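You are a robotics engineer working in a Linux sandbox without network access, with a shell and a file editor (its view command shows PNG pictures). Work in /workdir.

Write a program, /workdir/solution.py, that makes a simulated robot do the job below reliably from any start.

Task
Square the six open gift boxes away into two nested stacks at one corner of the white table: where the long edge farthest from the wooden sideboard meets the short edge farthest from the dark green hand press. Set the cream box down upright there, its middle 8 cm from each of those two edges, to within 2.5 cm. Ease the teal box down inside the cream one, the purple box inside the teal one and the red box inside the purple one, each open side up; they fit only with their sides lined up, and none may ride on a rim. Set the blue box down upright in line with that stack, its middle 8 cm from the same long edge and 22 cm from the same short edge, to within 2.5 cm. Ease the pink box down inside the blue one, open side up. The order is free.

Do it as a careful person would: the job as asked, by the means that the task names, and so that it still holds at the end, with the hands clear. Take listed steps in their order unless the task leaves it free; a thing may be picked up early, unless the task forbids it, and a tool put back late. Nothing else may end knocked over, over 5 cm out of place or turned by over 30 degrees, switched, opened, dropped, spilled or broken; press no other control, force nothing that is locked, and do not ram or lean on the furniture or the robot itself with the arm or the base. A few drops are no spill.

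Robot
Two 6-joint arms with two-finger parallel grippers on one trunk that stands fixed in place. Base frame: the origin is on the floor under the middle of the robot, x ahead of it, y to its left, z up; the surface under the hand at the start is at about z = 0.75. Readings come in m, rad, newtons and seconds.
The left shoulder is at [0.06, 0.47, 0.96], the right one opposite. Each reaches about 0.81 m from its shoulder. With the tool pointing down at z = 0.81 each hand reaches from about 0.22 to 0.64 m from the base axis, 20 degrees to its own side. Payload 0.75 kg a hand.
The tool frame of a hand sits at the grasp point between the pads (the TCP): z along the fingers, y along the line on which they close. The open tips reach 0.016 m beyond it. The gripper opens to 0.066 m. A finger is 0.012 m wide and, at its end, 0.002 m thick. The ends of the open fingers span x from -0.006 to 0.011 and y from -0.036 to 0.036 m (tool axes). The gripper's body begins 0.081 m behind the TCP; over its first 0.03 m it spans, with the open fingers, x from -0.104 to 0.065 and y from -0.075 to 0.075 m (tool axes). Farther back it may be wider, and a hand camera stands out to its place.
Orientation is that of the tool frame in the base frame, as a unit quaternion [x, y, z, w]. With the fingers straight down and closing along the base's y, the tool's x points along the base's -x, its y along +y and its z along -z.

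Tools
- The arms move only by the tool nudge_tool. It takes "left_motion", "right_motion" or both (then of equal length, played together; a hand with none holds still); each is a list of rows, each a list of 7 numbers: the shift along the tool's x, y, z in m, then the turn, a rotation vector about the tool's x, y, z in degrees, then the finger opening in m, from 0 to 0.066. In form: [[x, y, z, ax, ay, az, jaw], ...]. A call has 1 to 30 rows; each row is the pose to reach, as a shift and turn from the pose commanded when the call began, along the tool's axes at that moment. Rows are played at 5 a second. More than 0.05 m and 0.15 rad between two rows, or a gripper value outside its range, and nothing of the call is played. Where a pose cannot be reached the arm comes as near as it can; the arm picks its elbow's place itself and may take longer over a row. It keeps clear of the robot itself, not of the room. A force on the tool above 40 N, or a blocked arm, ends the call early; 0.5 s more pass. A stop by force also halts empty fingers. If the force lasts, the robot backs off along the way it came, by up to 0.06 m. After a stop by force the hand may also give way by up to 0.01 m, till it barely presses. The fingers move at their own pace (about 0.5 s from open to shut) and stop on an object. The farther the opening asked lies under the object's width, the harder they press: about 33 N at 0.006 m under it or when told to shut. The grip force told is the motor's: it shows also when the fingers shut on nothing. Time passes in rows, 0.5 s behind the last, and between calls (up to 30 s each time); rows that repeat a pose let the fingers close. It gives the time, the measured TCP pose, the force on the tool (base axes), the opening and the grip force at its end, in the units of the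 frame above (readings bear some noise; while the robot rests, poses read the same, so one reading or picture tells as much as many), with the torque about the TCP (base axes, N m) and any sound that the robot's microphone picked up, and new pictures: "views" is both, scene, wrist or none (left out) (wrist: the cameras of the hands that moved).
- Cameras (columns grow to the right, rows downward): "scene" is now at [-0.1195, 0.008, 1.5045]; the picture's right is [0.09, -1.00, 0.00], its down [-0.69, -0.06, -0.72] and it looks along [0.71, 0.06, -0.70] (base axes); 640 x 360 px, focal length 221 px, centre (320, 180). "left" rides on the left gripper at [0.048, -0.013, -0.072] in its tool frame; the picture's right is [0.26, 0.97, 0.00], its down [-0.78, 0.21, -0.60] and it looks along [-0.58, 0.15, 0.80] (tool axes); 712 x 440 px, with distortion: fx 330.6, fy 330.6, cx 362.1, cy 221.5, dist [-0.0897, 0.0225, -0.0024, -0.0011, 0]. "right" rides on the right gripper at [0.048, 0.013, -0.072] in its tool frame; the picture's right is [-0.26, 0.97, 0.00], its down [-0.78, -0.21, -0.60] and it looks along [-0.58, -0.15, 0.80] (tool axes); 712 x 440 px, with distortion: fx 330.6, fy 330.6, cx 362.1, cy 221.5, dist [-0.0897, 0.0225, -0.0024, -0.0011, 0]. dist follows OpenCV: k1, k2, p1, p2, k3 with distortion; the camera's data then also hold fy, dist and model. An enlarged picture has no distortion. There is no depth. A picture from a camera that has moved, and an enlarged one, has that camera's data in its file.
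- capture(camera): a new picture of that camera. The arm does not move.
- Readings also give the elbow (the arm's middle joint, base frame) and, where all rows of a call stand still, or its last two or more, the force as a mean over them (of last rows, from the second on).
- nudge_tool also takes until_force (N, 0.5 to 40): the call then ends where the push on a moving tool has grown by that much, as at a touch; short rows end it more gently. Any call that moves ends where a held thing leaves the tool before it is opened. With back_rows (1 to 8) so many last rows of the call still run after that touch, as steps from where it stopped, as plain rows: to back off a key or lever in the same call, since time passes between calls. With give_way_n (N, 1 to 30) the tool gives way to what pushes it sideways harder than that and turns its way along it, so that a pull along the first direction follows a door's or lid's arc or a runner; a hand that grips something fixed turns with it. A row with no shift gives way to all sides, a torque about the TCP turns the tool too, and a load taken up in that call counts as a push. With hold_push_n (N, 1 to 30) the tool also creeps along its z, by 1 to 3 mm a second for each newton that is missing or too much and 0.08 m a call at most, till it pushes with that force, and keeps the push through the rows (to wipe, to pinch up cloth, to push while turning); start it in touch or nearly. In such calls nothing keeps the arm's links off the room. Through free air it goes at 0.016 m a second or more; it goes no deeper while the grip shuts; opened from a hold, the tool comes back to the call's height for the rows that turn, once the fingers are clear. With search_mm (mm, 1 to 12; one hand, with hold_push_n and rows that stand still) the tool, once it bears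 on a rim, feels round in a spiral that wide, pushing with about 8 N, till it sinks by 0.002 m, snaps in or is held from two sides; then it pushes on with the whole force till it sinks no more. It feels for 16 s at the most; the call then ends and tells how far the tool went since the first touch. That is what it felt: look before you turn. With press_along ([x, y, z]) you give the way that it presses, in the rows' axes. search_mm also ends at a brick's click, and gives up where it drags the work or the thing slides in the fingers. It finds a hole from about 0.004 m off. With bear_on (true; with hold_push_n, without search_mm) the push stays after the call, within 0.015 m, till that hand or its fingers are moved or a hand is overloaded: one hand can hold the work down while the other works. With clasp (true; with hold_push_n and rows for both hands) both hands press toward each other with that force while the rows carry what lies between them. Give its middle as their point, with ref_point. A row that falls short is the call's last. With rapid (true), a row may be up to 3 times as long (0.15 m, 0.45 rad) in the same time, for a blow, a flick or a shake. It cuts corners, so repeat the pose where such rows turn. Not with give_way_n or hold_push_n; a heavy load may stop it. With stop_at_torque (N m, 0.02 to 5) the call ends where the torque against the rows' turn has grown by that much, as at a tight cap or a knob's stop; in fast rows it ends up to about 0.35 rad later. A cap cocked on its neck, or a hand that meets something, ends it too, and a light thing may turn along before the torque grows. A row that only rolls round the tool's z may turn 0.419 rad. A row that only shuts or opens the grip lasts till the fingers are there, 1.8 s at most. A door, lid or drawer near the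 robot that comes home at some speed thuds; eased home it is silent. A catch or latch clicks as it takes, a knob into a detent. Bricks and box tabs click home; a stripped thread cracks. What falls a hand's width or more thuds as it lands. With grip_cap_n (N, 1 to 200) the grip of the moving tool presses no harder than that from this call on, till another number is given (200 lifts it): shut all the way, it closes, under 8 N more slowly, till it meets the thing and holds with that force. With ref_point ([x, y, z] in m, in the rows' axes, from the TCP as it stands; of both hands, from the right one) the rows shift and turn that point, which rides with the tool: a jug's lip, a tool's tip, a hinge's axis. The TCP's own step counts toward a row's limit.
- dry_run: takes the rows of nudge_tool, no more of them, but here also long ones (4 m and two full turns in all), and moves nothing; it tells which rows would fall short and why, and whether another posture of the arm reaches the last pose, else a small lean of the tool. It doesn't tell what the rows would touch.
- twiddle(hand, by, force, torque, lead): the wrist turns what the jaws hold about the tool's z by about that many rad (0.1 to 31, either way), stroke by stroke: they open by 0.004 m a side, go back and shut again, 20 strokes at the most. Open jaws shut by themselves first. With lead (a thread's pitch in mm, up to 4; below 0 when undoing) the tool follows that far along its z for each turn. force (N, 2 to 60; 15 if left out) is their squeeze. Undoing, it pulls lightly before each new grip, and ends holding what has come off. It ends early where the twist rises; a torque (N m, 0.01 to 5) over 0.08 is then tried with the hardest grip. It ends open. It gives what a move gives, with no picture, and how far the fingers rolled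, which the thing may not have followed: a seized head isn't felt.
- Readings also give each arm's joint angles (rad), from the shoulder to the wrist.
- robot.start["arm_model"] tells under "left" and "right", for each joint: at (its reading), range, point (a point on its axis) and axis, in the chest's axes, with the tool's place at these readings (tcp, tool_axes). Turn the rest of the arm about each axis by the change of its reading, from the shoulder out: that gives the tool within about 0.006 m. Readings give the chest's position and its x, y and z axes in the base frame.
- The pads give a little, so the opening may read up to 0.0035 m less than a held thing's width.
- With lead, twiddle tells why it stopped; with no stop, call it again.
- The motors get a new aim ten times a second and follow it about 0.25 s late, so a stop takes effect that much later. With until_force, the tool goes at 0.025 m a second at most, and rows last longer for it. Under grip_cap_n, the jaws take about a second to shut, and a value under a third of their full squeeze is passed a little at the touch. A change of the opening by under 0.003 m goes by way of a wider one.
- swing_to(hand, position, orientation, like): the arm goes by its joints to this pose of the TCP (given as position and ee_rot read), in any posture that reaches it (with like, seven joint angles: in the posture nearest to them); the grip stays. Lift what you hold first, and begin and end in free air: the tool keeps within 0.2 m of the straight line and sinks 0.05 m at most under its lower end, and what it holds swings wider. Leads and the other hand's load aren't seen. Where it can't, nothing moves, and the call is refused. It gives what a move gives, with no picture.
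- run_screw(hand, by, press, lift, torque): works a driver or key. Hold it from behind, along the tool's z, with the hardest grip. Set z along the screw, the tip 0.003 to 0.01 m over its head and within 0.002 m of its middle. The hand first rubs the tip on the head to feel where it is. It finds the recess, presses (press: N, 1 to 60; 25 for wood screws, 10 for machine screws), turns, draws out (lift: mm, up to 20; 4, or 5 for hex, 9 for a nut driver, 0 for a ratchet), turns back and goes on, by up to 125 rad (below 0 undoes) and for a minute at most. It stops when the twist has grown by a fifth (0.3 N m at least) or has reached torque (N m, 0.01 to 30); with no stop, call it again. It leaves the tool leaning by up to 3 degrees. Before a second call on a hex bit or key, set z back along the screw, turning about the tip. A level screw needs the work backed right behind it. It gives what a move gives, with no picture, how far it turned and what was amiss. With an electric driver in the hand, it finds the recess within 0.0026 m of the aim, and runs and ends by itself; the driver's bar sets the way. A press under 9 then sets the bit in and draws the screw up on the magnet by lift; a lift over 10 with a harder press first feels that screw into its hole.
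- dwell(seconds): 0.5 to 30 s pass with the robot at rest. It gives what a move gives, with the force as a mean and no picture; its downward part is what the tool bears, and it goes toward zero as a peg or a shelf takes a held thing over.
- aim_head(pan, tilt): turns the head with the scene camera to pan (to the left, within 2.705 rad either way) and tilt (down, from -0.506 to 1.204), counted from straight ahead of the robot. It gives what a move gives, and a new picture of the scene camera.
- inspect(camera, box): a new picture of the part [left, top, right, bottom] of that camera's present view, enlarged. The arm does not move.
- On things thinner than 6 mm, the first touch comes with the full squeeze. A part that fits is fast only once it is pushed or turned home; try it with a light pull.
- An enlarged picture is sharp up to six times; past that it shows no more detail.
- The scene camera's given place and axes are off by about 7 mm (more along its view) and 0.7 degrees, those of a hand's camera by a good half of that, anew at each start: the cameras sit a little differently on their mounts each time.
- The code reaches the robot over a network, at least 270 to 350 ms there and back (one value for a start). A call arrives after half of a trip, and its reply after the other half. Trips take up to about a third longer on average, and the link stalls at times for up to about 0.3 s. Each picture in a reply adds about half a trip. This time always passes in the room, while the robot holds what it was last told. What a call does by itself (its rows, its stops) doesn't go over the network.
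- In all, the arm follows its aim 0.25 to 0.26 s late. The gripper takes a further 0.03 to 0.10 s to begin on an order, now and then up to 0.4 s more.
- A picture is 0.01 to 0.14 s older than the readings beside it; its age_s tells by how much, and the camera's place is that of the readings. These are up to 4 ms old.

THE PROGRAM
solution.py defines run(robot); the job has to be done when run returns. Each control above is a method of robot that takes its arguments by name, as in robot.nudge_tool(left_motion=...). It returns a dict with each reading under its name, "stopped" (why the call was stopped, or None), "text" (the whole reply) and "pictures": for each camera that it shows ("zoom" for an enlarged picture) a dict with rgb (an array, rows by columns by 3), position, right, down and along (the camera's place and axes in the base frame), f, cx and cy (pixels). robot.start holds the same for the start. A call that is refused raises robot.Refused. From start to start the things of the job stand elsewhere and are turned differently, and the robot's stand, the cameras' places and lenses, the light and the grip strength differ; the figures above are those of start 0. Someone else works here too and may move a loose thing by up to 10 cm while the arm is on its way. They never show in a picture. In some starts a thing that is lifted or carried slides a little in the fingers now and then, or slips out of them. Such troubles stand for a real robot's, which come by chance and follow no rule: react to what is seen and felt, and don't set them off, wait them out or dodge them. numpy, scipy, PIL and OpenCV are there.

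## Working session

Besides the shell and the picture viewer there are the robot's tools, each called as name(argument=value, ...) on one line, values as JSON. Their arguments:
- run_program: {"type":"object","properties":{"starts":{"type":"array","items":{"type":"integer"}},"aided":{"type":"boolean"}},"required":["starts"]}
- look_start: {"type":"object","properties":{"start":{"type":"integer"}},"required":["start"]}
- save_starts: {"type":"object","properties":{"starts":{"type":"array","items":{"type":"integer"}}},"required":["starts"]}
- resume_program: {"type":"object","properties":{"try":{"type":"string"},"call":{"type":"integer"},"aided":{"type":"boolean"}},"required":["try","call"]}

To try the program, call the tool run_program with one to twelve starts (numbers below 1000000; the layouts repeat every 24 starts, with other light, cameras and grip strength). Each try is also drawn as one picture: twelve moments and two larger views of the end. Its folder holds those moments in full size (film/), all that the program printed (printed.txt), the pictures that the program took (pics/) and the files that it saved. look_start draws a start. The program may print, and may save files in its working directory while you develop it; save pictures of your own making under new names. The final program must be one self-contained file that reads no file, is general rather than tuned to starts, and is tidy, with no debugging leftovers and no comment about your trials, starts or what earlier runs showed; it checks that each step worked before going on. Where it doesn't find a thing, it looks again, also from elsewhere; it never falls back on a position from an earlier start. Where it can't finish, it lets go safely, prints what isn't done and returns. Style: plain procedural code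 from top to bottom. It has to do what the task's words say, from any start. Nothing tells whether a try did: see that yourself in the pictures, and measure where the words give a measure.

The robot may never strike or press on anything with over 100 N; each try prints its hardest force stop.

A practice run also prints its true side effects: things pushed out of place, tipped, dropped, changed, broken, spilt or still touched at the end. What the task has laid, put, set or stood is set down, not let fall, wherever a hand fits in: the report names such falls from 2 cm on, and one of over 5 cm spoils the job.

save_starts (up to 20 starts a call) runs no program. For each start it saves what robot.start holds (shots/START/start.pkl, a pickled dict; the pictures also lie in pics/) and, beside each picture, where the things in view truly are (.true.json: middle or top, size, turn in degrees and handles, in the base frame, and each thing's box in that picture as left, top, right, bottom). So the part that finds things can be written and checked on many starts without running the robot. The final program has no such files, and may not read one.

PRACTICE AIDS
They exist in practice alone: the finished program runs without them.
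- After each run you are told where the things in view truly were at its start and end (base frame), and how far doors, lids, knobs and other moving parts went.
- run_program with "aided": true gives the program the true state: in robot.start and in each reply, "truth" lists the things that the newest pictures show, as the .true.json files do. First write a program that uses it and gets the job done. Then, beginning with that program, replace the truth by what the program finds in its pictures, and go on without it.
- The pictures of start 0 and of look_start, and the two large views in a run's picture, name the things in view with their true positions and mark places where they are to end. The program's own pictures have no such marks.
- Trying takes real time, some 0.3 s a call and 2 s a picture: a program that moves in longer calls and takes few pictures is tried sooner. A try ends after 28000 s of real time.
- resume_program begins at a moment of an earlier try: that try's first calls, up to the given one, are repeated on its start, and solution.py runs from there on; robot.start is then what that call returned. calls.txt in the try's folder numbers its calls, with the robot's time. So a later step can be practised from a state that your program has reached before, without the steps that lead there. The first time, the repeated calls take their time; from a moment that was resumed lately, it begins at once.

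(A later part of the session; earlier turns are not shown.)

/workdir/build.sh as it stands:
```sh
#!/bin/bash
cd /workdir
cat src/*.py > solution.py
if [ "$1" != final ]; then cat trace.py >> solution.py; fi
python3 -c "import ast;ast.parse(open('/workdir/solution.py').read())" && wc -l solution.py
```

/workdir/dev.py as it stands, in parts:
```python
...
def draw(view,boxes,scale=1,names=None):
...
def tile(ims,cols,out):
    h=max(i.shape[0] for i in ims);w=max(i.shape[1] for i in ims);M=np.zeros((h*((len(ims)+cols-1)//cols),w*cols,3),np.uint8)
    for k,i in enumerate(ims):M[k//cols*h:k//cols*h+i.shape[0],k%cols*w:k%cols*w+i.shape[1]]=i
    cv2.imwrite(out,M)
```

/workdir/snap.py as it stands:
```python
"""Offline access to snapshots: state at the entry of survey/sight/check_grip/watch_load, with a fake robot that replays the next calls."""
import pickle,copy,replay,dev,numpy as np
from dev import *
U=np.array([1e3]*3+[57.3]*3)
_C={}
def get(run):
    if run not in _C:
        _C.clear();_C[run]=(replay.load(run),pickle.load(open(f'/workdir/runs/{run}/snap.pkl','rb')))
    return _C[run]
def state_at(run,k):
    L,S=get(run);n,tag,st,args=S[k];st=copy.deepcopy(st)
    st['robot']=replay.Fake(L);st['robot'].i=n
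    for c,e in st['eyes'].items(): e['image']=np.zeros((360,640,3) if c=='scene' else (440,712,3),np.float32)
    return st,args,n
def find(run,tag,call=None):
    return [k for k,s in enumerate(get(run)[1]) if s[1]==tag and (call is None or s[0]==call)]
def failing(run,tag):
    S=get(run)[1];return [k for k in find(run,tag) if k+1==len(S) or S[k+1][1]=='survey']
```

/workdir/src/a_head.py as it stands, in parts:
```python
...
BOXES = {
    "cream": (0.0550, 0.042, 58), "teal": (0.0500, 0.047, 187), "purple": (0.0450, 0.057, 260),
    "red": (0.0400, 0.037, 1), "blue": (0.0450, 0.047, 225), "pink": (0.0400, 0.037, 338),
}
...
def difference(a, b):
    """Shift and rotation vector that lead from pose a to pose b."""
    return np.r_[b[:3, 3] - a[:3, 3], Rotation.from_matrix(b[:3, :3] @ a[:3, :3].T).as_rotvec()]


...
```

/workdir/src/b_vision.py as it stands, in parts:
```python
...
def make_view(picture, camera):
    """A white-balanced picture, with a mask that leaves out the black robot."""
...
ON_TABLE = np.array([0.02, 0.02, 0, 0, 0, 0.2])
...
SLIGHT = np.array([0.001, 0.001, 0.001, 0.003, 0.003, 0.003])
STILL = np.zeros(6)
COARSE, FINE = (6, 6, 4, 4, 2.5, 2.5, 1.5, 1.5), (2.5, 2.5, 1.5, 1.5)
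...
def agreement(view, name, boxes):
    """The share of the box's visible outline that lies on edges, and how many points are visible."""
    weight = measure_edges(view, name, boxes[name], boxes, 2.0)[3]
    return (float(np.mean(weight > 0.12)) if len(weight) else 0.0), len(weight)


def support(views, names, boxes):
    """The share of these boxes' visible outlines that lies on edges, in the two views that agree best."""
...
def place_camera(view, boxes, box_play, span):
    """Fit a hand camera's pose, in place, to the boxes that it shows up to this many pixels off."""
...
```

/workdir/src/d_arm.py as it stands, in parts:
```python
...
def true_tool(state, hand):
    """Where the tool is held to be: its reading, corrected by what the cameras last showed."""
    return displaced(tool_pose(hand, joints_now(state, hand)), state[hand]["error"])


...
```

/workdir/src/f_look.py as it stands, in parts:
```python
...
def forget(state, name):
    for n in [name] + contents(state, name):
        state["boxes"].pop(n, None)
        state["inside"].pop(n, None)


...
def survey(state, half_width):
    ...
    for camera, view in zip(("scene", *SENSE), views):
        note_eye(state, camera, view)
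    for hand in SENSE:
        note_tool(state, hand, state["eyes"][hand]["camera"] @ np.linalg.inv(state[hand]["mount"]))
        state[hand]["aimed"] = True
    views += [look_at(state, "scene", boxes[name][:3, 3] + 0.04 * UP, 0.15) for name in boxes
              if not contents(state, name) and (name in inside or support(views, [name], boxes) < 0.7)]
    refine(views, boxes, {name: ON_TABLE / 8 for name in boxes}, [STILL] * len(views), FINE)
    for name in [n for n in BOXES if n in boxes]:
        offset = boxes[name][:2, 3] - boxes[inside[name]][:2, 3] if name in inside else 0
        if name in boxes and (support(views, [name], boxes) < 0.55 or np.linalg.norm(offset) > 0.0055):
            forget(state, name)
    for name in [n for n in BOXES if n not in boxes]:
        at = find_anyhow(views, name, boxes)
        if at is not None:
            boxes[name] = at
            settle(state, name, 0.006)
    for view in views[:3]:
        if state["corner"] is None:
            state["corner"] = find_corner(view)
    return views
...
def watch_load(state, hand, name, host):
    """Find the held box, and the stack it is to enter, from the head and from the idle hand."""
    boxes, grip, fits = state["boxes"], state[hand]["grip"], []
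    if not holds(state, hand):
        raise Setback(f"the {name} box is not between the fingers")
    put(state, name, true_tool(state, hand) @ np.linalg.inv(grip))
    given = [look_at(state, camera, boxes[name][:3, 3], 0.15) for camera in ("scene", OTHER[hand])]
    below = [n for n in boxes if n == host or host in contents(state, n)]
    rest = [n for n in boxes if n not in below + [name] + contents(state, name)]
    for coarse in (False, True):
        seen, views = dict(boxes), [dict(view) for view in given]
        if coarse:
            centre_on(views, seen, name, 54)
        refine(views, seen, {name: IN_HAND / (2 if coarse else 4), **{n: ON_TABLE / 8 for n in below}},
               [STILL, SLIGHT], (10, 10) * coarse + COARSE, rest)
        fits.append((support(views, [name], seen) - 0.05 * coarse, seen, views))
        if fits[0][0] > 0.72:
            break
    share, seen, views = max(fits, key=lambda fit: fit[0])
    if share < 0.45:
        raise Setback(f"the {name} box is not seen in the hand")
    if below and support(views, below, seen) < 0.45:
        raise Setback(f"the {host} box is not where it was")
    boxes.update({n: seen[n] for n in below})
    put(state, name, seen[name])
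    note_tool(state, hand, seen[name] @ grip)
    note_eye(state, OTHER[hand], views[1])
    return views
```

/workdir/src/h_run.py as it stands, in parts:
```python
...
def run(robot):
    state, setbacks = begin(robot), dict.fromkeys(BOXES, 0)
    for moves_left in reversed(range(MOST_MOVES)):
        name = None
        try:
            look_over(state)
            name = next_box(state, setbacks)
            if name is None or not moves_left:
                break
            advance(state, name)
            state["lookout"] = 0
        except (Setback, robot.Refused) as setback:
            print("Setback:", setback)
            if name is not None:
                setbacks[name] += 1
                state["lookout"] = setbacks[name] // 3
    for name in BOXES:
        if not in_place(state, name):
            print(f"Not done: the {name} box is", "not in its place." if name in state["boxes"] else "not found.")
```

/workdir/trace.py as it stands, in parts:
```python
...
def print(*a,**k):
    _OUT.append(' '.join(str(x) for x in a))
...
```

```bash
cd /workdir; python3 - <<'E'
import re
p='src/f_look.py';s=open(p).read()
s=s.replace('''    for name in [n for n in BOXES if n in boxes]:
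        offset = boxes[name][:2, 3] - boxes[inside[name]][:2, 3] if name in inside else 0
        if name in boxes and (support(views, [name], boxes) < 0.55 or np.linalg.norm(offset) > 0.0055):
            forget(state, name)
''','''    for name in BOXES:
        if name in boxes:
            off_centre = np.linalg.norm(boxes[name][:2, 3] - boxes[inside.get(name, name)][:2, 3])
            if support(views, [name], boxes) < 0.55 or off_centre > 0.0055:
                forget(state, name)
''')
s=s.replace('''               [STILL, SLIGHT], (10, 10) * coarse + COARSE, rest)''','''               [STILL, SLIGHT * (4 if coarse else 1)], (10, 10) * coarse + COARSE, rest)''')
open(p,'w').write(s)
E
./build.sh
```

```text
1384 solution.py
```

run_program(starts=[9,12,13,14,15,18], aided=true)

```text
start 9: the program ran to its end; ended at 435 s after 215 calls; force stops 0; side effects: none; picture: runs/014_start9/film.png
truly, at the start (base frame, m): large gift box middle [0.347, 0.127, 0.771], turned -9.0 degrees; table front strip top [0.41, -0.65, 0.75], turned -90.0 degrees; wide gift box middle [0.498, 0.255, 0.773], turned -180.0 degrees; spare box top [0.347, 0.127, 0.754], turned -9.0 degrees; tall gift box middle [0.531, 0.087, 0.778], turned 168.0 degrees; stock box top [0.498, 0.255, 0.754], turned -180.0 degrees; small gift box middle [0.331, -0.083, 0.768], turned -155.0 degrees; stock box top [0.531, 0.087, 0.754], turned 168.0 degrees; medium gift box middle [0.656, 0.272, 0.773], turned 48.0 degrees; small gift box middle [0.469, -0.059, 0.768], turned -109.0 degrees; stock box top [0.656, 0.272, 0.754], turned 48.0 degrees; resin pendant middle [0.613, -0.026, 0.752], turned -110.0 degrees; resin pendant middle [0.613, -0.095, 0.752], turned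 -60.0 degrees; resin pendant middle [0.623, -0.061, 0.752], turned -85.0 degrees; metal bangle middle [0.625, -0.19, 0.753], turned -90.0 degrees; uv lamp start key middle [0.73, 0.07, 0.829], slid to -0.0 (shut 0.0, open 0.002)
truly, at the end (base frame, m): large gift box middle [0.36, 0.252, 0.771], turned 0.0 degrees; table front strip top [0.41, -0.65, 0.75], turned -90.0 degrees; wide gift box middle [0.362, 0.25, 0.777], turned -180.0 degrees; spare box top [0.36, 0.252, 0.754], turned 0.0 degrees; tall gift box middle [0.363, 0.25, 0.786], turned -179.0 degrees; stock box top [0.362, 0.25, 0.758], turned -180.0 degrees; small gift box middle [0.362, 0.249, 0.78], turned -180.0 degrees; stock box top [0.363, 0.25, 0.762], turned -179.0 degrees; medium gift box middle [0.36, 0.107, 0.773], turned 90.0 degrees; small gift box middle [0.359, 0.107, 0.772], turned -90.0 degrees; stock box top [0.36, 0.107, 0.754], turned 90.0 degrees; stray pony bead middle [0.585, -0.25, 0.752], turned -90.0 degrees; finger ring middle [0.633, -0.31, 0.76], turned -90.0 degrees; white triangle scoop middle [0.6, -0.477, 0.77], turned 116.0 degrees; finger ring middle [0.634, -0.341, 0.76], turned -50.0 degrees; ring dish middle [0.635, -0.325, 0.762], turned -90.0 degrees
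truly, parts that move: uv lamp start key slides from 0 (shut) to 2 (open) mm: -0 at the start, -0 to -0 on the way, -0 at the end; uv lamp tray slides from 0 (shut) to 95 (open) mm: 0 at the start, 0 to 0 on the way, 0 at the end
[] setbacks 0 calls 216 pics 149 cpu 54

start 12: the program ran to its end; ended at 426 s after 214 calls; force stops 0; side effects: none; picture: runs/014_start12/film.png
truly, at the start (base frame, m): large gift box middle [0.272, 0.035, 0.771], turned 93.0 degrees; table front strip top [0.36, -0.7, 0.75], turned -90.0 degrees; wide gift box middle [0.453, 0.232, 0.773], turned -95.0 degrees; spare box top [0.272, 0.035, 0.754], turned 93.0 degrees; tall gift box middle [0.482, 0.077, 0.778], turned -132.0 degrees; stock box top [0.453, 0.232, 0.754], turned -95.0 degrees; small gift box middle [0.285, -0.195, 0.768], turned -143.0 degrees; stock box top [0.482, 0.077, 0.754], turned -132.0 degrees; medium gift box middle [0.605, 0.221, 0.773], turned -16.0 degrees; small gift box middle [0.46, -0.102, 0.768], turned 137.0 degrees; stock box top [0.605, 0.221, 0.754], turned -16.0 degrees; resin pendant middle [0.563, -0.076, 0.752], turned -110.0 degrees; resin pendant middle [0.563, -0.145, 0.752], turned -60.0 degrees; resin pendant middle [0.573, -0.111, 0.752], turned -85.0 degrees; metal bangle middle [0.575, -0.24, 0.753], turned -90.0 degrees; uv lamp start key middle [0.68, 0.02, 0.829], slid to -0.0 (shut 0.0, open 0.002)
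truly, at the end (base frame, m): large gift box middle [0.31, 0.2, 0.771], turned 90.0 degrees; table front strip top [0.36, -0.7, 0.75], turned -90.0 degrees; wide gift box middle [0.312, 0.199, 0.777], turned -90.0 degrees; spare box top [0.31, 0.2, 0.754], turned 90.0 degrees; tall gift box middle [0.312, 0.199, 0.786], turned -90.0 degrees; stock box top [0.312, 0.199, 0.758], turned -90.0 degrees; small gift box middle [0.312, 0.198, 0.78], turned -179.0 degrees; stock box top [0.312, 0.199, 0.762], turned -90.0 degrees; medium gift box middle [0.31, 0.057, 0.773], turned 0.0 degrees; small gift box middle [0.309, 0.058, 0.772], turned 180.0 degrees; stock box top [0.31, 0.057, 0.754], turned 0.0 degrees; stray pony bead middle [0.535, -0.3, 0.752], turned -90.0 degrees; finger ring middle [0.583, -0.36, 0.76], turned -90.0 degrees; metal bangle middle [0.575, -0.24, 0.753], turned -90.0 degrees; ring dish middle [0.585, -0.375, 0.762], turned -90.0 degrees; finger ring middle [0.584, -0.391, 0.76], turned -50.0 degrees
truly, parts that move: uv lamp start key slides from 0 (shut) to 2 (open) mm: -0 at the start, -0 to -0 on the way, -0 at the end; uv lamp tray slides from 0 (shut) to 95 (open) mm: 0 at the start, 0 to 0 on the way, 0 at the end
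[] setbacks 0 calls 215 pics 150 cpu 55

start 13: the program ran to its end; ended at 420 s after 219 calls; force stops 0; side effects: none; picture: runs/014_start13/film.png
truly, at the start (base frame, m): large gift box middle [0.354, -0.093, 0.771], turned -8.0 degrees; table front strip top [0.41, -0.75, 0.75], turned -90.0 degrees; wide gift box middle [0.492, 0.126, 0.773], turned -91.0 degrees; spare box top [0.354, -0.093, 0.754], turned -8.0 degrees; tall gift box middle [0.525, -0.007, 0.778], turned 1.0 degrees; stock box top [0.492, 0.126, 0.754], turned -91.0 degrees; small gift box middle [0.374, -0.233, 0.768], turned 63.0 degrees; medium gift box middle [0.616, 0.12, 0.773], turned -163.0 degrees; small gift box middle [0.509, -0.165, 0.768], turned 47.0 degrees; stock box top [0.616, 0.12, 0.754], turned -163.0 degrees; resin pendant middle [0.613, -0.126, 0.752], turned -110.0 degrees; resin pendant middle [0.613, -0.195, 0.752], turned -60.0 degrees; resin pendant middle [0.623, -0.161, 0.752], turned -85.0 degrees; metal bangle middle [0.625, -0.29, 0.753], turned -90.0 degrees; uv lamp start key middle [0.73, -0.03, 0.829], slid to -0.0 (shut 0.0, open 0.002)
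truly, at the end (base frame, m): large gift box middle [0.356, 0.146, 0.771], turned 0.0 degrees; table front strip top [0.41, -0.75, 0.75], turned -90.0 degrees; wide gift box middle [0.356, 0.144, 0.777], turned -89.0 degrees; spare box top [0.356, 0.146, 0.754], turned 0.0 degrees; tall gift box middle [0.357, 0.143, 0.786], turned 1.0 degrees; stock box top [0.356, 0.144, 0.758], turned -89.0 degrees; small gift box middle [0.357, 0.142, 0.78], turned 91.0 degrees; stock box top [0.357, 0.143, 0.762], turned 1.0 degrees; medium gift box middle [0.357, 0.006, 0.773], turned 179.0 degrees; small gift box middle [0.356, 0.006, 0.772], turned 88.0 degrees; stock box top [0.357, 0.006, 0.754], turned 179.0 degrees; stray pony bead middle [0.585, -0.35, 0.752], turned -90.0 degrees; metal bangle middle [0.625, -0.29, 0.753], turned -90.0 degrees; resin pendant middle [0.613, -0.195, 0.752], turned -60.0 degrees; resin pendant middle [0.623, -0.161, 0.752], turned -85.0 degrees; ring dish middle [0.635, -0.425, 0.762], turned -90.0 degrees
truly, parts that move: uv lamp start key slides from 0 (shut) to 2 (open) mm: -0 at the start, -0 to -0 on the way, -0 at the end; uv lamp tray slides from 0 (shut) to 95 (open) mm: 0 at the start, 0 to 0 on the way, 0 at the end; cleaner start key slides from 0 (shut) to 2 (open) mm: -0 at the start, -0 to -0 on the way, -0 at the end
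[] setbacks 0 calls 220 pics 151 cpu 56

start 14: the program ran to its end; ended at 406 s after 210 calls; force stops 0; side effects: none; picture: runs/014_start14/film.png
truly, at the start (base frame, m): large gift box middle [0.318, -0.017, 0.771], turned -154.0 degrees; table front strip top [0.36, -0.7, 0.75], turned -90.0 degrees; wide gift box middle [0.461, 0.182, 0.773], turned -92.0 degrees; spare box top [0.318, -0.017, 0.754], turned -154.0 degrees; tall gift box middle [0.46, 0.06, 0.778], turned -90.0 degrees; stock box top [0.461, 0.182, 0.754], turned -92.0 degrees; small gift box middle [0.374, -0.195, 0.768], turned -33.0 degrees; stock box top [0.46, 0.06, 0.754], turned -90.0 degrees; medium gift box middle [0.601, 0.233, 0.773], turned -108.0 degrees; small gift box middle [0.461, -0.065, 0.768], turned 45.0 degrees; stock box top [0.601, 0.233, 0.754], turned -108.0 degrees; resin pendant middle [0.563, -0.145, 0.752], turned -60.0 degrees; resin pendant middle [0.563, -0.076, 0.752], turned -110.0 degrees; resin pendant middle [0.573, -0.111, 0.752], turned -85.0 degrees; metal bangle middle [0.575, -0.24, 0.753], turned -90.0 degrees; uv lamp start key middle [0.68, 0.02, 0.829], slid to -0.0 (shut 0.0, open 0.002)
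truly, at the end (base frame, m): large gift box middle [0.31, 0.198, 0.771], turned 180.0 degrees; table front strip top [0.36, -0.7, 0.75], turned -90.0 degrees; wide gift box middle [0.312, 0.198, 0.777], turned -90.0 degrees; spare box top [0.31, 0.198, 0.754], turned 180.0 degrees; tall gift box middle [0.313, 0.197, 0.786], turned -91.0 degrees; stock box top [0.312, 0.198, 0.758], turned -90.0 degrees; small gift box middle [0.312, 0.198, 0.78], turned 0.0 degrees; stock box top [0.313, 0.197, 0.762], turned -91.0 degrees; medium gift box middle [0.31, 0.057, 0.773], turned -91.0 degrees; small gift box middle [0.311, 0.056, 0.772], turned 89.0 degrees; stock box top [0.31, 0.057, 0.754], turned -91.0 degrees; stray pony bead middle [0.535, -0.3, 0.752], turned -90.0 degrees; metal bangle middle [0.575, -0.24, 0.753], turned -90.0 degrees; finger ring middle [0.583, -0.36, 0.76], turned -90.0 degrees; ring dish middle [0.585, -0.375, 0.762], turned -90.0 degrees; resin pendant middle [0.563, -0.145, 0.752], turned -60.0 degrees
truly, parts that move: uv lamp start key slides from 0 (shut) to 2 (open) mm: -0 at the start, -0 to -0 on the way, -0 at the end; uv lamp tray slides from 0 (shut) to 95 (open) mm: 0 at the start, 0 to 0 on the way, 0 at the end
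[] setbacks 0 calls 211 pics 148 cpu 55

start 15: the program ran to its end; ended at 379 s after 193 calls; force stops 0; side effects: none; picture: runs/014_start15/film.png
truly, at the start (base frame, m): large gift box middle [0.334, 0.087, 0.771], turned -180.0 degrees; table front strip top [0.41, -0.7, 0.75], turned -90.0 degrees; wide gift box middle [0.488, 0.226, 0.773], turned 81.0 degrees; spare box top [0.334, 0.087, 0.754], turned -180.0 degrees; tall gift box middle [0.497, 0.064, 0.778], turned -86.0 degrees; stock box top [0.488, 0.226, 0.754], turned 81.0 degrees; small gift box middle [0.32, -0.091, 0.768], turned 126.0 degrees; medium gift box middle [0.628, 0.14, 0.773], turned 91.0 degrees; small gift box middle [0.475, -0.052, 0.768], turned -111.0 degrees; stock box top [0.628, 0.14, 0.754], turned 91.0 degrees
truly, at the end (base frame, m): large gift box middle [0.357, 0.193, 0.771], turned -180.0 degrees; table front strip top [0.41, -0.7, 0.75], turned -90.0 degrees; wide gift box middle [0.359, 0.195, 0.777], turned 90.0 degrees; spare box top [0.357, 0.193, 0.754], turned -180.0 degrees; tall gift box middle [0.359, 0.195, 0.786], turned -90.0 degrees; stock box top [0.359, 0.195, 0.758], turned 90.0 degrees; small gift box middle [0.359, 0.195, 0.78], turned 90.0 degrees; stock box top [0.359, 0.195, 0.762], turned -90.0 degrees; medium gift box middle [0.359, 0.054, 0.773], turned 90.0 degrees; small gift box middle [0.358, 0.054, 0.772], turned -91.0 degrees; stock box top [0.359, 0.054, 0.754], turned 90.0 degrees; stray pony bead middle [0.585, -0.3, 0.752], turned -90.0 degrees; metal bangle middle [0.625, -0.24, 0.753], turned -90.0 degrees; finger ring middle [0.633, -0.36, 0.76], turned -90.0 degrees; ring dish middle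 [0.635, -0.375, 0.762], turned -90.0 degrees; resin pendant middle [0.613, -0.145, 0.752], turned -60.0 degrees
truly, parts that move: uv lamp start key slides from 0 (shut) to 2 (open) mm: -0 at the start, -0 to -0 on the way, -0 at the end; uv lamp tray slides from 0 (shut) to 95 (open) mm: 0 at the start, 0 to 0 on the way, 0 at the end
[] setbacks 0 calls 194 pics 133 cpu 48

start 18: the program ran to its end; ended at 524 s after 253 calls; force stops 0; side effects: none; picture: runs/014_start18/film.png
truly, at the start (base frame, m): large gift box middle [0.304, -0.038, 0.771], turned -101.0 degrees; table front strip top [0.36, -0.75, 0.75], turned -90.0 degrees; wide gift box middle [0.453, 0.172, 0.773], turned 174.0 degrees; spare box top [0.304, -0.038, 0.754], turned -101.0 degrees; tall gift box middle [0.441, 0.012, 0.778], turned -163.0 degrees; stock box top [0.453, 0.172, 0.754], turned 174.0 degrees; small gift box middle [0.378, -0.276, 0.768], turned 149.0 degrees; stock box top [0.441, 0.012, 0.754], turned -163.0 degrees; medium gift box middle [0.601, 0.191, 0.773], turned -84.0 degrees; small gift box middle [0.47, -0.125, 0.768], turned 85.0 degrees; stock box top [0.601, 0.191, 0.754], turned -84.0 degrees; resin pendant middle [0.563, -0.196, 0.752], turned -60.0 degrees; resin pendant middle [0.563, -0.126, 0.752], turned -110.0 degrees; resin pendant middle [0.573, -0.161, 0.752], turned -85.0 degrees; metal bangle middle [0.575, -0.29, 0.753], turned -90.0 degrees; ring dish middle [0.585, -0.425, 0.762], turned -90.0 degrees
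truly, at the end (base frame, m): large gift box middle [0.303, 0.154, 0.771], turned -179.0 degrees; table front strip top [0.36, -0.75, 0.75], turned -90.0 degrees; wide gift box middle [0.305, 0.153, 0.777], turned -180.0 degrees; spare box top [0.303, 0.154, 0.754], turned -179.0 degrees; tall gift box middle [0.305, 0.151, 0.786], turned -179.0 degrees; stock box top [0.305, 0.153, 0.758], turned -180.0 degrees; small gift box middle [0.305, 0.15, 0.78], turned 91.0 degrees; stock box top [0.305, 0.151, 0.762], turned -179.0 degrees; medium gift box middle [0.309, 0.007, 0.773], turned -90.0 degrees; small gift box middle [0.307, 0.006, 0.772], turned 90.0 degrees; stock box top [0.309, 0.007, 0.754], turned -90.0 degrees; stray pony bead middle [0.535, -0.35, 0.752], turned -90.0 degrees; metal bangle middle [0.575, -0.29, 0.753], turned -90.0 degrees; resin pendant middle [0.563, -0.196, 0.752], turned -60.0 degrees; ring dish middle [0.585, -0.425, 0.762], turned -90.0 degrees; resin pendant middle [0.573, -0.161, 0.752], turned -85.0 degrees
truly, parts that move: uv lamp tray slides from 0 (shut) to 95 (open) mm: 0 at the start, 0 to 0 on the way, 0 at the end; uv lamp start key slides from 0 (shut) to 2 (open) mm: -0 at the start, -0 to -0 on the way, -0 at the end
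['Setback: the cream box is not where it was', 'Setback: the cream box is not where it was'] setbacks 2 calls 254 pics 175 cpu 70
```

```bash
cd /workdir; head -70 runs/014_start18/trace.txt | cut -c1-260
```

```text
#9 survey t=18 corner [229.8 227.2] {} errL [ 2.9 -6.3  1.6 -2.7  2.1  1.5] errR [ 7.2  1.4 -6.3 -3.  -1.7  0.2]
      red [ 385.2 -273.   750. ] -29.8 tilt 0.0 0.93:142/0.74:142/0.00:0
      pink [ 474.8 -122.5  750. ] -4.0 tilt 0.0 0.85:142/0.57:107/0.97:142
      blue [602.  193.1 750. ] 6.5 tilt 0.0 0.88:141/0.74:34/0.93:142
      purple [444.3  13.5 750. ] 17.4 tilt 0.0 0.69:140/0.74:131/0.75:142
      teal [455.2 172.4 750. ] -5.8 tilt 0.0 0.83:142/0.65:142/0.86:124
      cream [308.4 -37.7 750. ] -10.3 tilt 0.0 0.79:158/0.70:174/0.76:143
#9 SHIFT cream -> [310.9 148.3] left cost 0.0 lean 0 q [ 1.1  0.8  1.3 -0.   1.1 -2.3] [ 0.8  0.4  2.  -0.   0.7 -2.3] mount [-0.1 -4.9 -1.7] {-1: 1, 1: 1}
#10   sight cream 0.93:113 err [5.3 6.1 1.  1.  2.8 2.9] miss [ 3.4 11.  94.5  3.5  0.5  1.3]
Setback: the cream box is not where it was
#17 survey t=44 corner [229.8 227.2] {} errL [ 3.7 -6.3  0.8 -2.7  2.1  1.5] errR [ 8.1  2.2 -5.8 -2.7 -2.   0. ]
      red [ 384.8 -272.7  750. ] -29.7 tilt 0.0 0.90:142/0.67:120/0.00:0
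      pink [ 474.6 -122.3  750. ] -4.1 tilt 0.0 0.83:142/0.54:107/0.96:140
      blue [601.9 193.  750. ] 6.3 tilt 0.0 0.86:141/0.74:34/0.94:142
      purple [444.2  13.7 750. ] 17.3 tilt 0.0 0.73:142/0.73:132/0.83:142
      teal [455.3 172.6 750. ] -5.9 tilt 0.0 0.78:142/0.64:142/0.88:124
      cream [ 329.8 -124.7  750. ] -10.7 tilt 0.0 0.78:158/0.61:174/0.80:80
#17 SHIFT cream -> [310.9 148.3] left cost 3.3 lean 24 q [ 1.1  0.9  1.   0.3  0.9 -0.8] [ 0.9  0.3  2.3  0.8  0.4 -1.4] mount [-0.1 -4.8 -1.6] {-1: 2, 1: 1}
#18   sight cream 0.95:155 err [8.7 6.3 0.7 0.4 3.7 1.8] miss [11.7 52.  85.7  3.1  1.4  0.3]
#19   sight cream 0.90:124 err [9.  6.4 0.7 0.3 3.4 2.1] miss [ 5.  19.7 46.4 -0.  -0.4  0.2]
#20   sight cream 0.71:101 err [9.6 5.9 1.3 0.3 3.4 2.2] miss [ 1.3  9.9 21.3  0.1 -0.1  0.1]
#21   sight cream 0.60:84 err [8.8 5.  1.7 0.4 3.9 2.1] miss [ 1.3  0.7 -2.3  0.2  0.9  0.2]
Setback: the cream box is not where it was
#28 survey t=76 corner [229.8 227.2] {} errL [ 3.6 -6.7  1.1 -2.7  2.1  1.4] errR [ 8.3  2.6 -5.5 -2.6 -2.   0. ]
      red [ 384.8 -272.6  750. ] -29.7 tilt 0.0 0.89:142/0.68:120/0.00:0
      pink [ 474.6 -122.3  750. ] -4.1 tilt 0.0 0.83:142/0.54:107/0.96:134
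      blue [602. 193. 750.] 6.3 tilt 0.0 0.87:141/0.71:34/0.93:142
      purple [444.3  13.6 750. ] 17.3 tilt 0.0 0.73:142/0.74:132/0.80:142
      teal [455.4 172.5 750. ] -5.9 tilt 0.0 0.78:142/0.63:142/0.86:124
      cream [ 329.8 -124.7  750. ] -10.8 tilt 0.0 0.79:158/0.60:174/0.79:78
#28 SHIFT cream -> [310.9 148.3] left cost 4.8 lean 24 q [1.1 0.9 1.1 0.3 0.8 2.3] [0.6 0.6 1.7 0.3 1.2 0.5] mount [ 0.  -4.9 -1.7] {-1: 3, 1: 1}
#30   sight cream 0.90:63 err [6.8 5.4 0.3 1.  2.4 2.3] miss [10.4 47.5 86.1  3.5 -0.1  0.6]
#31   sight cream 0.74:61 err [8.6 6.  0.8 0.7 2.5 2.2] miss [ 5.4 19.2 43.9  0.2  0.1 -0.3]
#32   sight cream 0.76:54 err [8.1 5.5 1.6 0.6 2.6 2.2] miss [ 1.   9.5 23.8 -0.1  0.1  0.1]
#33   sight cream 0.61:38 err [ 9.4  3.5  5.3 -0.2  2.1  2.2] miss [ 1.6 -1.4  3.6 -0.8 -0.5  0.1]
#34   sight cream 0.69:36 err [ 9.3  1.9  8.5 -0.6  2.5  2.4] miss [ 0.3 -1.9  2.9 -0.3  0.3 -0.1]
#35   sight cream 0.64:36 err [ 9.   1.2  9.9 -0.7  2.6  2.4] miss [ 0.5 -2.5  4.3 -0.4  0.3 -0.2]
#36   grip cream 0.66:32 w 2.1 change [ 1.8 -1.6 -2.3  0.3 -0.7 -0.1] depth 10.5 wall -2.8
#37   grip cream 0.64:33 w 2.1 change [ 0.3  0.1  0.4 -0.3 -0.5  0.1] depth 10.1 wall -2.7
#38   grip cream 0.63:35 w 2.1 change [-0.2  0.1  0.  -0.1 -0.1  0.1] depth 10.1 wall -2.7
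#39   grip cream 0.74:31 w 2.1 change [-0.4  0.   0.  -0.2  0.1  0.1] depth 10.1 wall -2.7
#41   watch cream 0.90:156/0.76:148 at [301.2 149.7] z [80.7 81.8 79.1 78. ] yaw 1.0 TRUE [0.299, 0.15, 0.855] [0.833, 0.878] tilt 1 err [-1.1  0.4  4.6 -0.7  1.2  2.8]
#44   watch cream 0.95:153/0.83:127 at [317.4 144.1] z [11.5 10.3  9.  10.1] yaw 1.0 TRUE [0.314, 0.145, 0.784] [0.763, 0.806] tilt 0 err [ 0.1 -1.1  5.8 -0.6  1.1  3. ]
#47   watch cream 0.95:148/0.82:128 at [312.6 149.5] z [ 7.2  7.5  0.1 -0.2] yaw 0.7 TRUE [0.308, 0.15, 0.778] [0.753, 0.802] tilt 3 err [-0.9 -1.5  3.7 -0.7 -3.   2.9]
#50   watch cream 0.93:153/0.77:128 at [312.8 146.6] z [10.7 10.3  9.7 10.1] yaw 1.0 TRUE [0.31, 0.147, 0.784] [0.762, 0.806] tilt 1 err [ 0.1 -1.2  4.4 -0.7 -3.   2.9]
#53   watch cream 0.93:154/0.78:141 at [310.7 148.3] z [-0.4 -0.5 -0.6 -0.5] yaw 1.0 TRUE [0.308, 0.149, 0.773] [0.751, 0.796] tilt 1 err [-0.5 -1.9  4.5 -0.6 -3.   3. ]
#61 survey t=146 corner [229.8 227.2] {} errL [-0.5 -7.2  1.3 -2.7  2.1  1.8] errR [10.6  0.8 -5.4 -2.6 -1.9  0.5]
      red [ 385.6 -273.   750. ] -29.7 tilt 0.0 0.96:142/0.73:142/0.00:0
      pink [ 475.1 -122.6  750. ] -3.7 tilt 0.0 0.86:142/0.61:108/0.96:129
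      blue [600.8 193.1 750. ] 6.6 tilt 0.0 0.80:141/0.74:34/0.92:142
      purple [443.9  13.5 750. ] 17.5 tilt 0.0 0.67:142/0.73:132/0.84:142
      teal [453.9 172.5 750. ] -5.7 tilt 0.0 0.70:142/0.46:142/0.77:124
      cream [309.2 148.1 750. ] 1.1 tilt 0.0 0.83:174/0.97:158/0.77:158
#61 SHIFT teal -> cream left cost 0.0 lean 0 q [ 0.7  0.6  1.6 -0.   0.9 -1. ] [ 1.   0.4  2.  -0.   0.8 -0.5] mount [ 0.  -4.9 -1.7] {-1: 3, 1: 1}
#62   sight teal 0.78:121 err [ 0.7  3.8 -0.3 -0.4  3.   3.3] miss [ 0.6 10.4 89.6  2.   1.2  1.3]
#63   sight teal 0.87:99 err [ 1.8  3.9  0.1 -0.4  3.   3.4] miss [ 0.4 -1.7 48.5 -0.2  0.1 -0.1]
#64   sight teal 0.86:97 err [ 1.7  4.3  0.1 -0.4  3.1  3.5] miss [-0.2 -0.3 22.3  0.1  0.1 -0.1]
#65   sight teal 0.86:81 err [ 2.2  4.1  0.2 -0.5  3.1  3.6] miss [-0.4  0.   0.8 -0.3 -0.2  0.2]
#66   grip teal 0.80:51 w 2.1 change [ 0.2 -0.7 -0.8  0.6  0.1  0. ] depth 11.5 wall -1.8
#67   grip teal 0.87:52 w 2.1 change [-0.1 -0.   1.4  0.1 -0.5  0. ] depth 10.1 wall -1.8
#68   grip teal 0.83:52 w 2.1 change [ 0.   0.   0.3 -0.1  0.4  0. ] depth 9.9 wall -1.8
#69   grip teal 0.84:51 w 2.1 change [-0.1  0.2  0.8 -0.2 -0.5 -0. ] depth 9.0 wall -1.6
#71   watch teal 0.83:30/0.87:117 rel xy [ 1.6 -1.4] over rim [30.1 30.7 29.4 28.8] yaw -0.6 host 0.75:89/0.95:93[307.5 148.1] TRUE [ 2. -2.] z 30 yaw 0 tilt 1 err [2.8 3.6 0.7 0.7 3.1 3.5]
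#74   watch teal 0.71:24/0.87:115 rel xy [-0.4  0.5] over rim [11.5 11.5 10.6 10.6] yaw -0.2 host 0.73:84/0.90:78[308.2 148. ] TRUE [ 0. -1.] z 11 yaw 0 tilt 1 err [3.6 3.3 0.  0.8 3.1 3.9]
#77   watch teal 0.74:31/0.87:106 rel xy [-0.7 -1.1] over rim [5.  5.3 5.4 5.2] yaw 0.1 host 0.78:74/0.88:69[308.6 148.3] TRUE [-1. -1.] z 6 yaw 0 tilt 0 err [3.7 2.5 0.7 0.7 3.1 3.9]
#80   watch teal 0.58:36/0.87:103 rel xy [1.1 0. ] over rim [-4.9 -4.7 -4.5 -4.7] yaw -0.0 host 0.69:87/0.91:88[308.4 148.3] TRUE [1. 0.] z -4 yaw 0 tilt 0 err [3.8 2.7 1.1 0.7 3.1 3.8]
#83   watch teal 0.39:28/0.95:104 rel xy [0.4 0.5] over rim [-20.1 -19.9 -19.8 -20. ] yaw 0.0 host 0.68:79/0.87:92[308.6 148.4] TRUE [1. 0.] z -20 yaw 0 tilt 0 err [4.  2.6 1.1 0.8 3.  3.8]
#93 survey t=204 corner [229.8 227.2] {'teal': 'cream'} errL [-2.5 -7.9  0.2 -2.8  1.9  1.8] errR [10.2  0.8 -4.5 -2.6 -2.   0.5]
      red [ 385.7 -273.   750. ] -29.6 tilt 0.0 0.96:142/0.74:142/0.00:0/0.00:0
      pink [ 475.  -122.6  750. ] -3.7 tilt 0.0 0.86:142/0.61:106/0.96:129/0.00:0
```

View /workdir/runs/014_start18/film.png

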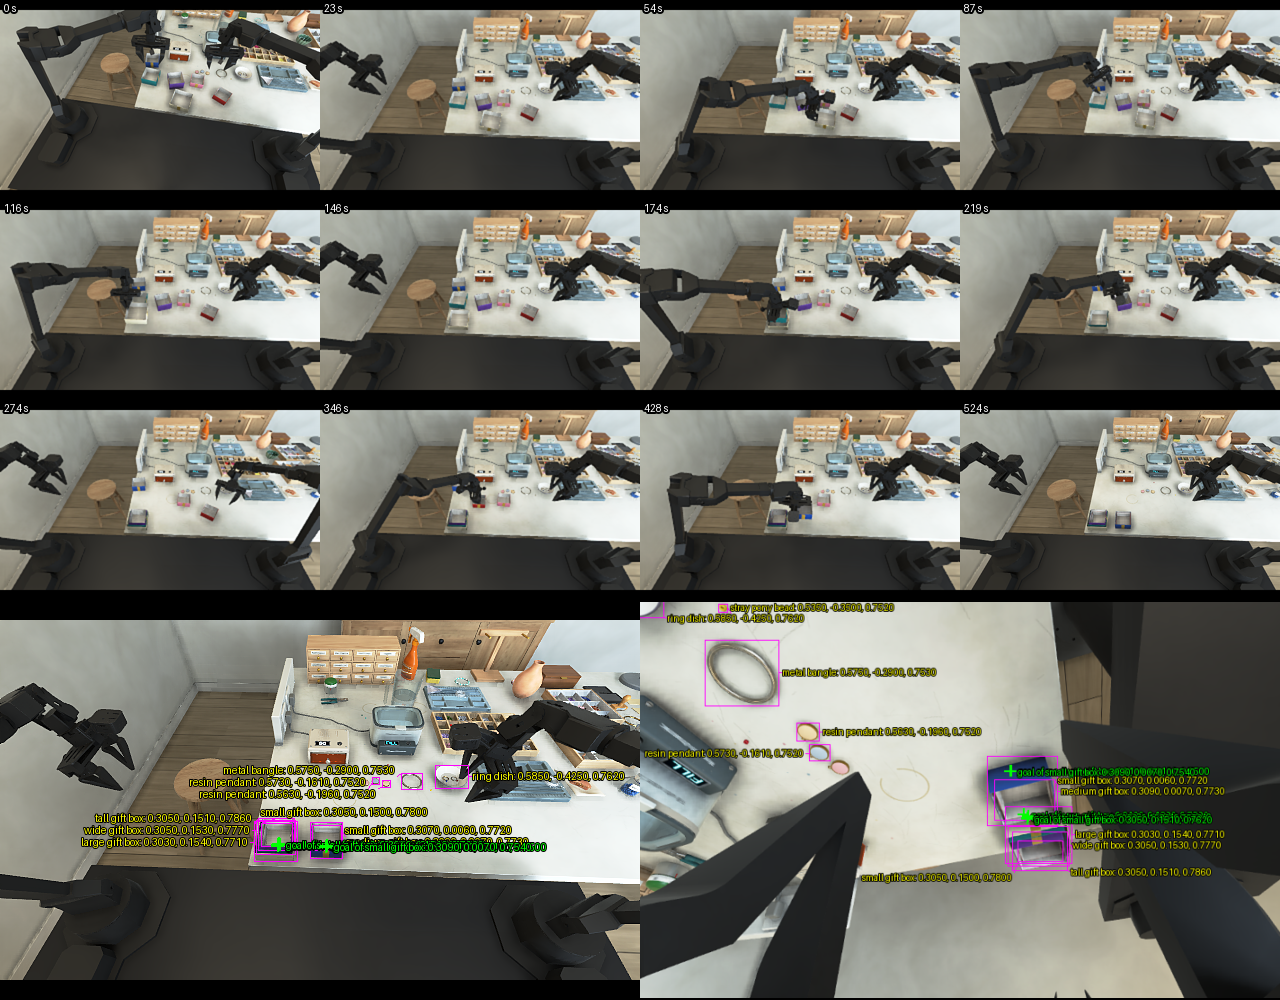

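```bash
cd /workdir; cat dev.py replay.py mont.py; cat t13.py | head -40; ls runs/014_start18 runs/014_start18/pics | head -50
```

```text
import pickle,glob,sys,time,numpy as np,cv2
np.set_printoptions(precision=2,suppress=True,linewidth=190)
for _f in sorted(glob.glob('/workdir/src/*.py')): exec(compile(open(_f).read(),_f,'exec'))
def tnames(truth):
    out={};sm=[]
    for t in truth:
        n={'large':'cream','wide':'teal','tall':'purple','medium':'blue'}.get(t['name'].split()[0]) if 'gift' in t['name'] else None
        if n: out[n]=t
        elif t['name']=='small gift box': sm.append(t)
    sm.sort(key=lambda t:t['centre'][0])
    if len(sm)==2: out['red'],out['pink']=sm
    return {n:upright(t['centre'][0],t['centre'][1],np.radians(t['yaw'])) for n,t in out.items()}
def draw(view,boxes,scale=1,names=None):
    im=np.clip(view['image']*190,0,255).astype(np.uint8)[...,::-1].copy()
    im[view['free']<0.5,0]=90
    im=cv2.resize(im,None,fx=scale,fy=scale,interpolation=cv2.INTER_CUBIC)
    for n in (names or boxes):
        P,off,o,w=measure_edges(view,n,boxes[n],boxes,2.0)
        for p,ww in zip(project(view,P),w):
            cv2.circle(im,tuple(np.round(((p+0.5)*scale-0.5)*16).astype(int).tolist()),20,(0,255,0) if ww>0.12 else (0,0,255),-1,cv2.LINE_AA,4)
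    return im
def tile(ims,cols,out):
    h=max(i.shape[0] for i in ims);w=max(i.shape[1] for i in ims);M=np.zeros((h*((len(ims)+cols-1)//cols),w*cols,3),np.uint8)
    for k,i in enumerate(ims):M[k//cols*h:k//cols*h+i.shape[0],k%cols*w:k%cols*w+i.shape[1]]=i
    cv2.imwrite(out,M)
"""replay.py RUN : run the present sources against the logged replies of a run (same order of calls needed)."""
import pickle,sys,glob,cv2,numpy as np
def load(run):
    L=pickle.load(open(f'/workdir/runs/{run}/log.pkl','rb'))
    F={}
    for f in sorted(glob.glob(f'/workdir/runs/{run}/pics/*.png'),key=lambda f:int(f.split('/')[-1].split('_')[0])): F.setdefault(f.split('_')[-1][:-4],[]).append(f)
    for k,kw,o in L:
        if isinstance(o,dict):
            for c,p in o['pictures'].items(): p['rgb']=cv2.imread(F[c].pop(0))[...,::-1].copy()
    return L
class End(BaseException): pass
class Fake:
    replay=1
    class Refused(Exception): pass
    def __init__(s,L,last=None): s.L=L;s.i=0;s.start=L[0][2];s.last=last or len(L)-1
    def __getattr__(s,k):
        def f(**kw):
            s.i+=1
            if s.i>s.last or s.L[s.i][0]!=k: raise End(f'replay ends at {s.i}: {k}')
            o=s.L[s.i][2]
            if isinstance(o,str): raise s.Refused(o)
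            return o
        return f
def pics(run,calls,cols=2,out='/workdir/v/a.png',scale=1):
    import dev
    L=load(run);ims=[]
    for c in calls:
        for p in L[c][2].get('pictures',{}).values():
            im=cv2.resize(p['rgb'][...,::-1].copy(),None,fx=scale,fy=scale,interpolation=cv2.INTER_AREA);cv2.putText(im,str(c),(5,18),0,0.6,(0,255,255),2);ims.append(im)
    dev.tile(ims,cols,out)
if __name__=='__main__':
    pics(sys.argv[1],[int(a) for a in sys.argv[4:]],int(sys.argv[2]),scale=float(sys.argv[3]))
import sys
from PIL import Image
def mont(files,out,cols,scale=1.0):
    ims=[Image.open(f).convert('RGB') for f in files]
    w=max(i.width for i in ims);h=max(i.height for i in ims)
    w=int(w*scale);h=int(h*scale)
    rows=(len(ims)+cols-1)//cols
    M=Image.new('RGB',(w*cols,h*rows))
    for k,i in enumerate(ims):
        M.paste(i.resize((int(i.width*scale),int(i.height*scale)),Image.LANCZOS),((k%cols)*w,(k//cols)*h))
    M.save(out)
if __name__=='__main__':
    mont(sys.argv[4:],sys.argv[1],int(sys.argv[2]),float(sys.argv[3]))
import snap,dev,sys
from snap import *
for h in SENSE: print(joints_for(h,lookout(h)))
run='013_start12';k=find(run,'survey')[-1];st,_,n=state_at(run,k);L=get(run)[0]
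print([(i,L[i][0]) for i in range(n,len(L))])
st['robot'].i=13
v=look_at(st,'scene',WORKPLACE,0.45)
B=dict(st['boxes']);del B['cream']
c=rim_candidates(v,'cream',TABLE_Z)
for sc,at in c[:6]: print(sc,at[:2,3],np.degrees(yaw_of(at)),paper_share(v,'cream',at,B))
B['cream']=upright(0.339,-0.047,np.radians(7))
refine([v],B,{'cream':ON_TABLE},[STILL],COARSE);print(agreement(v,'cream',B),paper_share(v,'cream',B['cream'],B),B['cream'][:2,3])
cv2.imwrite('v/a.png',np.vstack([draw(v,B,2),cv2.resize(L[14][2]['pictures']['zoom']['rgb'][...,::-1].copy(),None,fx=2,fy=2)]))
runs/014_start18:
calls.txt
film
film.png
log.pkl
pics
printed.txt
snap.pkl
solution.py
trace.txt

runs/014_start18/pics:
000_left.json
000_left.png
000_right.json
000_right.png
000_scene.json
000_scene.png
001_scene.json
001_scene.png
009_zoom.json
009_zoom.png
010_zoom.json
010_zoom.png
011_zoom.json
011_zoom.png
013_left.json
013_left.png
015_left.json
015_left.png
021_zoom.json
021_zoom.png
022_zoom.json
022_zoom.png
023_zoom.json
023_zoom.png
024_left.json
024_left.png
026_left.json
026_left.png
027_left.json
027_left.png
029_left.json
029_left.png
030_left.json
030_left.png
036_zoom.json
036_zoom.png
037_zoom.json
037_zoom.png
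```

```bash
cd /workdir; cat > t14.py <<'E'
import snap,dev,sys
from snap import *
run=sys.argv[1];ims=[]
L=get(run)[0]
for call in map(int,sys.argv[2:]):
    k=find(run,'sight',call)[0];st,args,n=state_at(run,k)
    hand,name,span=args;pic=L[n][2]['pictures'][hand]
    exp=true_tool(st,hand)@st[hand]['mount'];v=make_view(pic,exp);B=st['boxes']
    a0=agreement(v,name,B);ims.append(draw(v,B))
    place_camera(v,B,{name:ON_TABLE/20},span)
    print(call,a0,agreement(v,name,B),difference(exp,v['camera'])*U)
    ims.append(draw(v,B))
tile(ims,2,'v/a.png')
E
python3 t14.py 014_start18 21 22 33 35
python3 - <<'E'
import glob,re,numpy as np
np.set_printoptions(precision=1,suppress=True)
D=[]
for f in glob.glob('/workdir/runs/014*/trace.txt')+glob.glob('/workdir/runs/013*/trace.txt'):
    prev=None;k=0
    for l in open(f):
        m=re.match(r'#(\d+)\s+sight (\w+) ([\d.]+):(\d+) err \[(.*?)\]',l)
        if m:
            e=np.array(m.group(5).split(),float)
            if prev is not None: D.append([k,float(m.group(3)),int(m.group(4)),*(e-prev)])
            prev=e;k+=1
        else: prev=None;k=0
D=np.array(D)
for k in (1,2,3,4):
    d=D[D[:,0]==k];print(k,len(d),'std',d[:,3:].std(0),'max',abs(d[:,3:]).max(0),'share min',np.sort(d[:,1])[:5]*100,'count',np.sort(d[:,2])[:5])
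E
```

```text
21 (0.2261904761904762, 84) (0.5952380952380952, 84) [-0.15 -0.94  0.61  0.11  0.59 -0.1 ]
22 (0.5119047619047619, 84) (0.4588235294117647, 85) [ 1.25 -0.33  0.1   0.1   1.4   0.11]
33 (0.22857142857142856, 35) (0.6052631578947368, 38) [ 0.56 -0.87  4.02 -0.76 -0.49  0.06]
35 (0.6388888888888888, 36) (0.6388888888888888, 36) [-0.09 -0.52  1.34 -0.14  0.13  0.03]
1 42 std [0.8 0.7 0.7 0.4 0.2 0.2] max [1.8 1.9 2.1 1.7 0.4 0.6] share min [70. 74. 77. 81. 81.] count [61. 85. 88. 88. 89.]
2 42 std [0.5 0.5 0.6 0.2 0.3 0.1] max [1.5 1.2 1.5 0.5 1.5 0.3] share min [66. 71. 75. 76. 76.] count [54. 77. 82. 83. 83.]
3 42 std [0.6 0.7 0.7 0.3 0.4 0.2] max [1.4 2.  3.7 0.9 1.1 0.5] share min [58. 60. 61. 63. 64.] count [38. 58. 60. 61. 67.]
4 9 std [0.4 0.6 1.1 0.2 0.2 0.1] max [0.7 1.6 3.2 0.4 0.4 0.2] share min [56. 58. 65. 69. 69.] count [36. 58. 75. 82. 86.]
```

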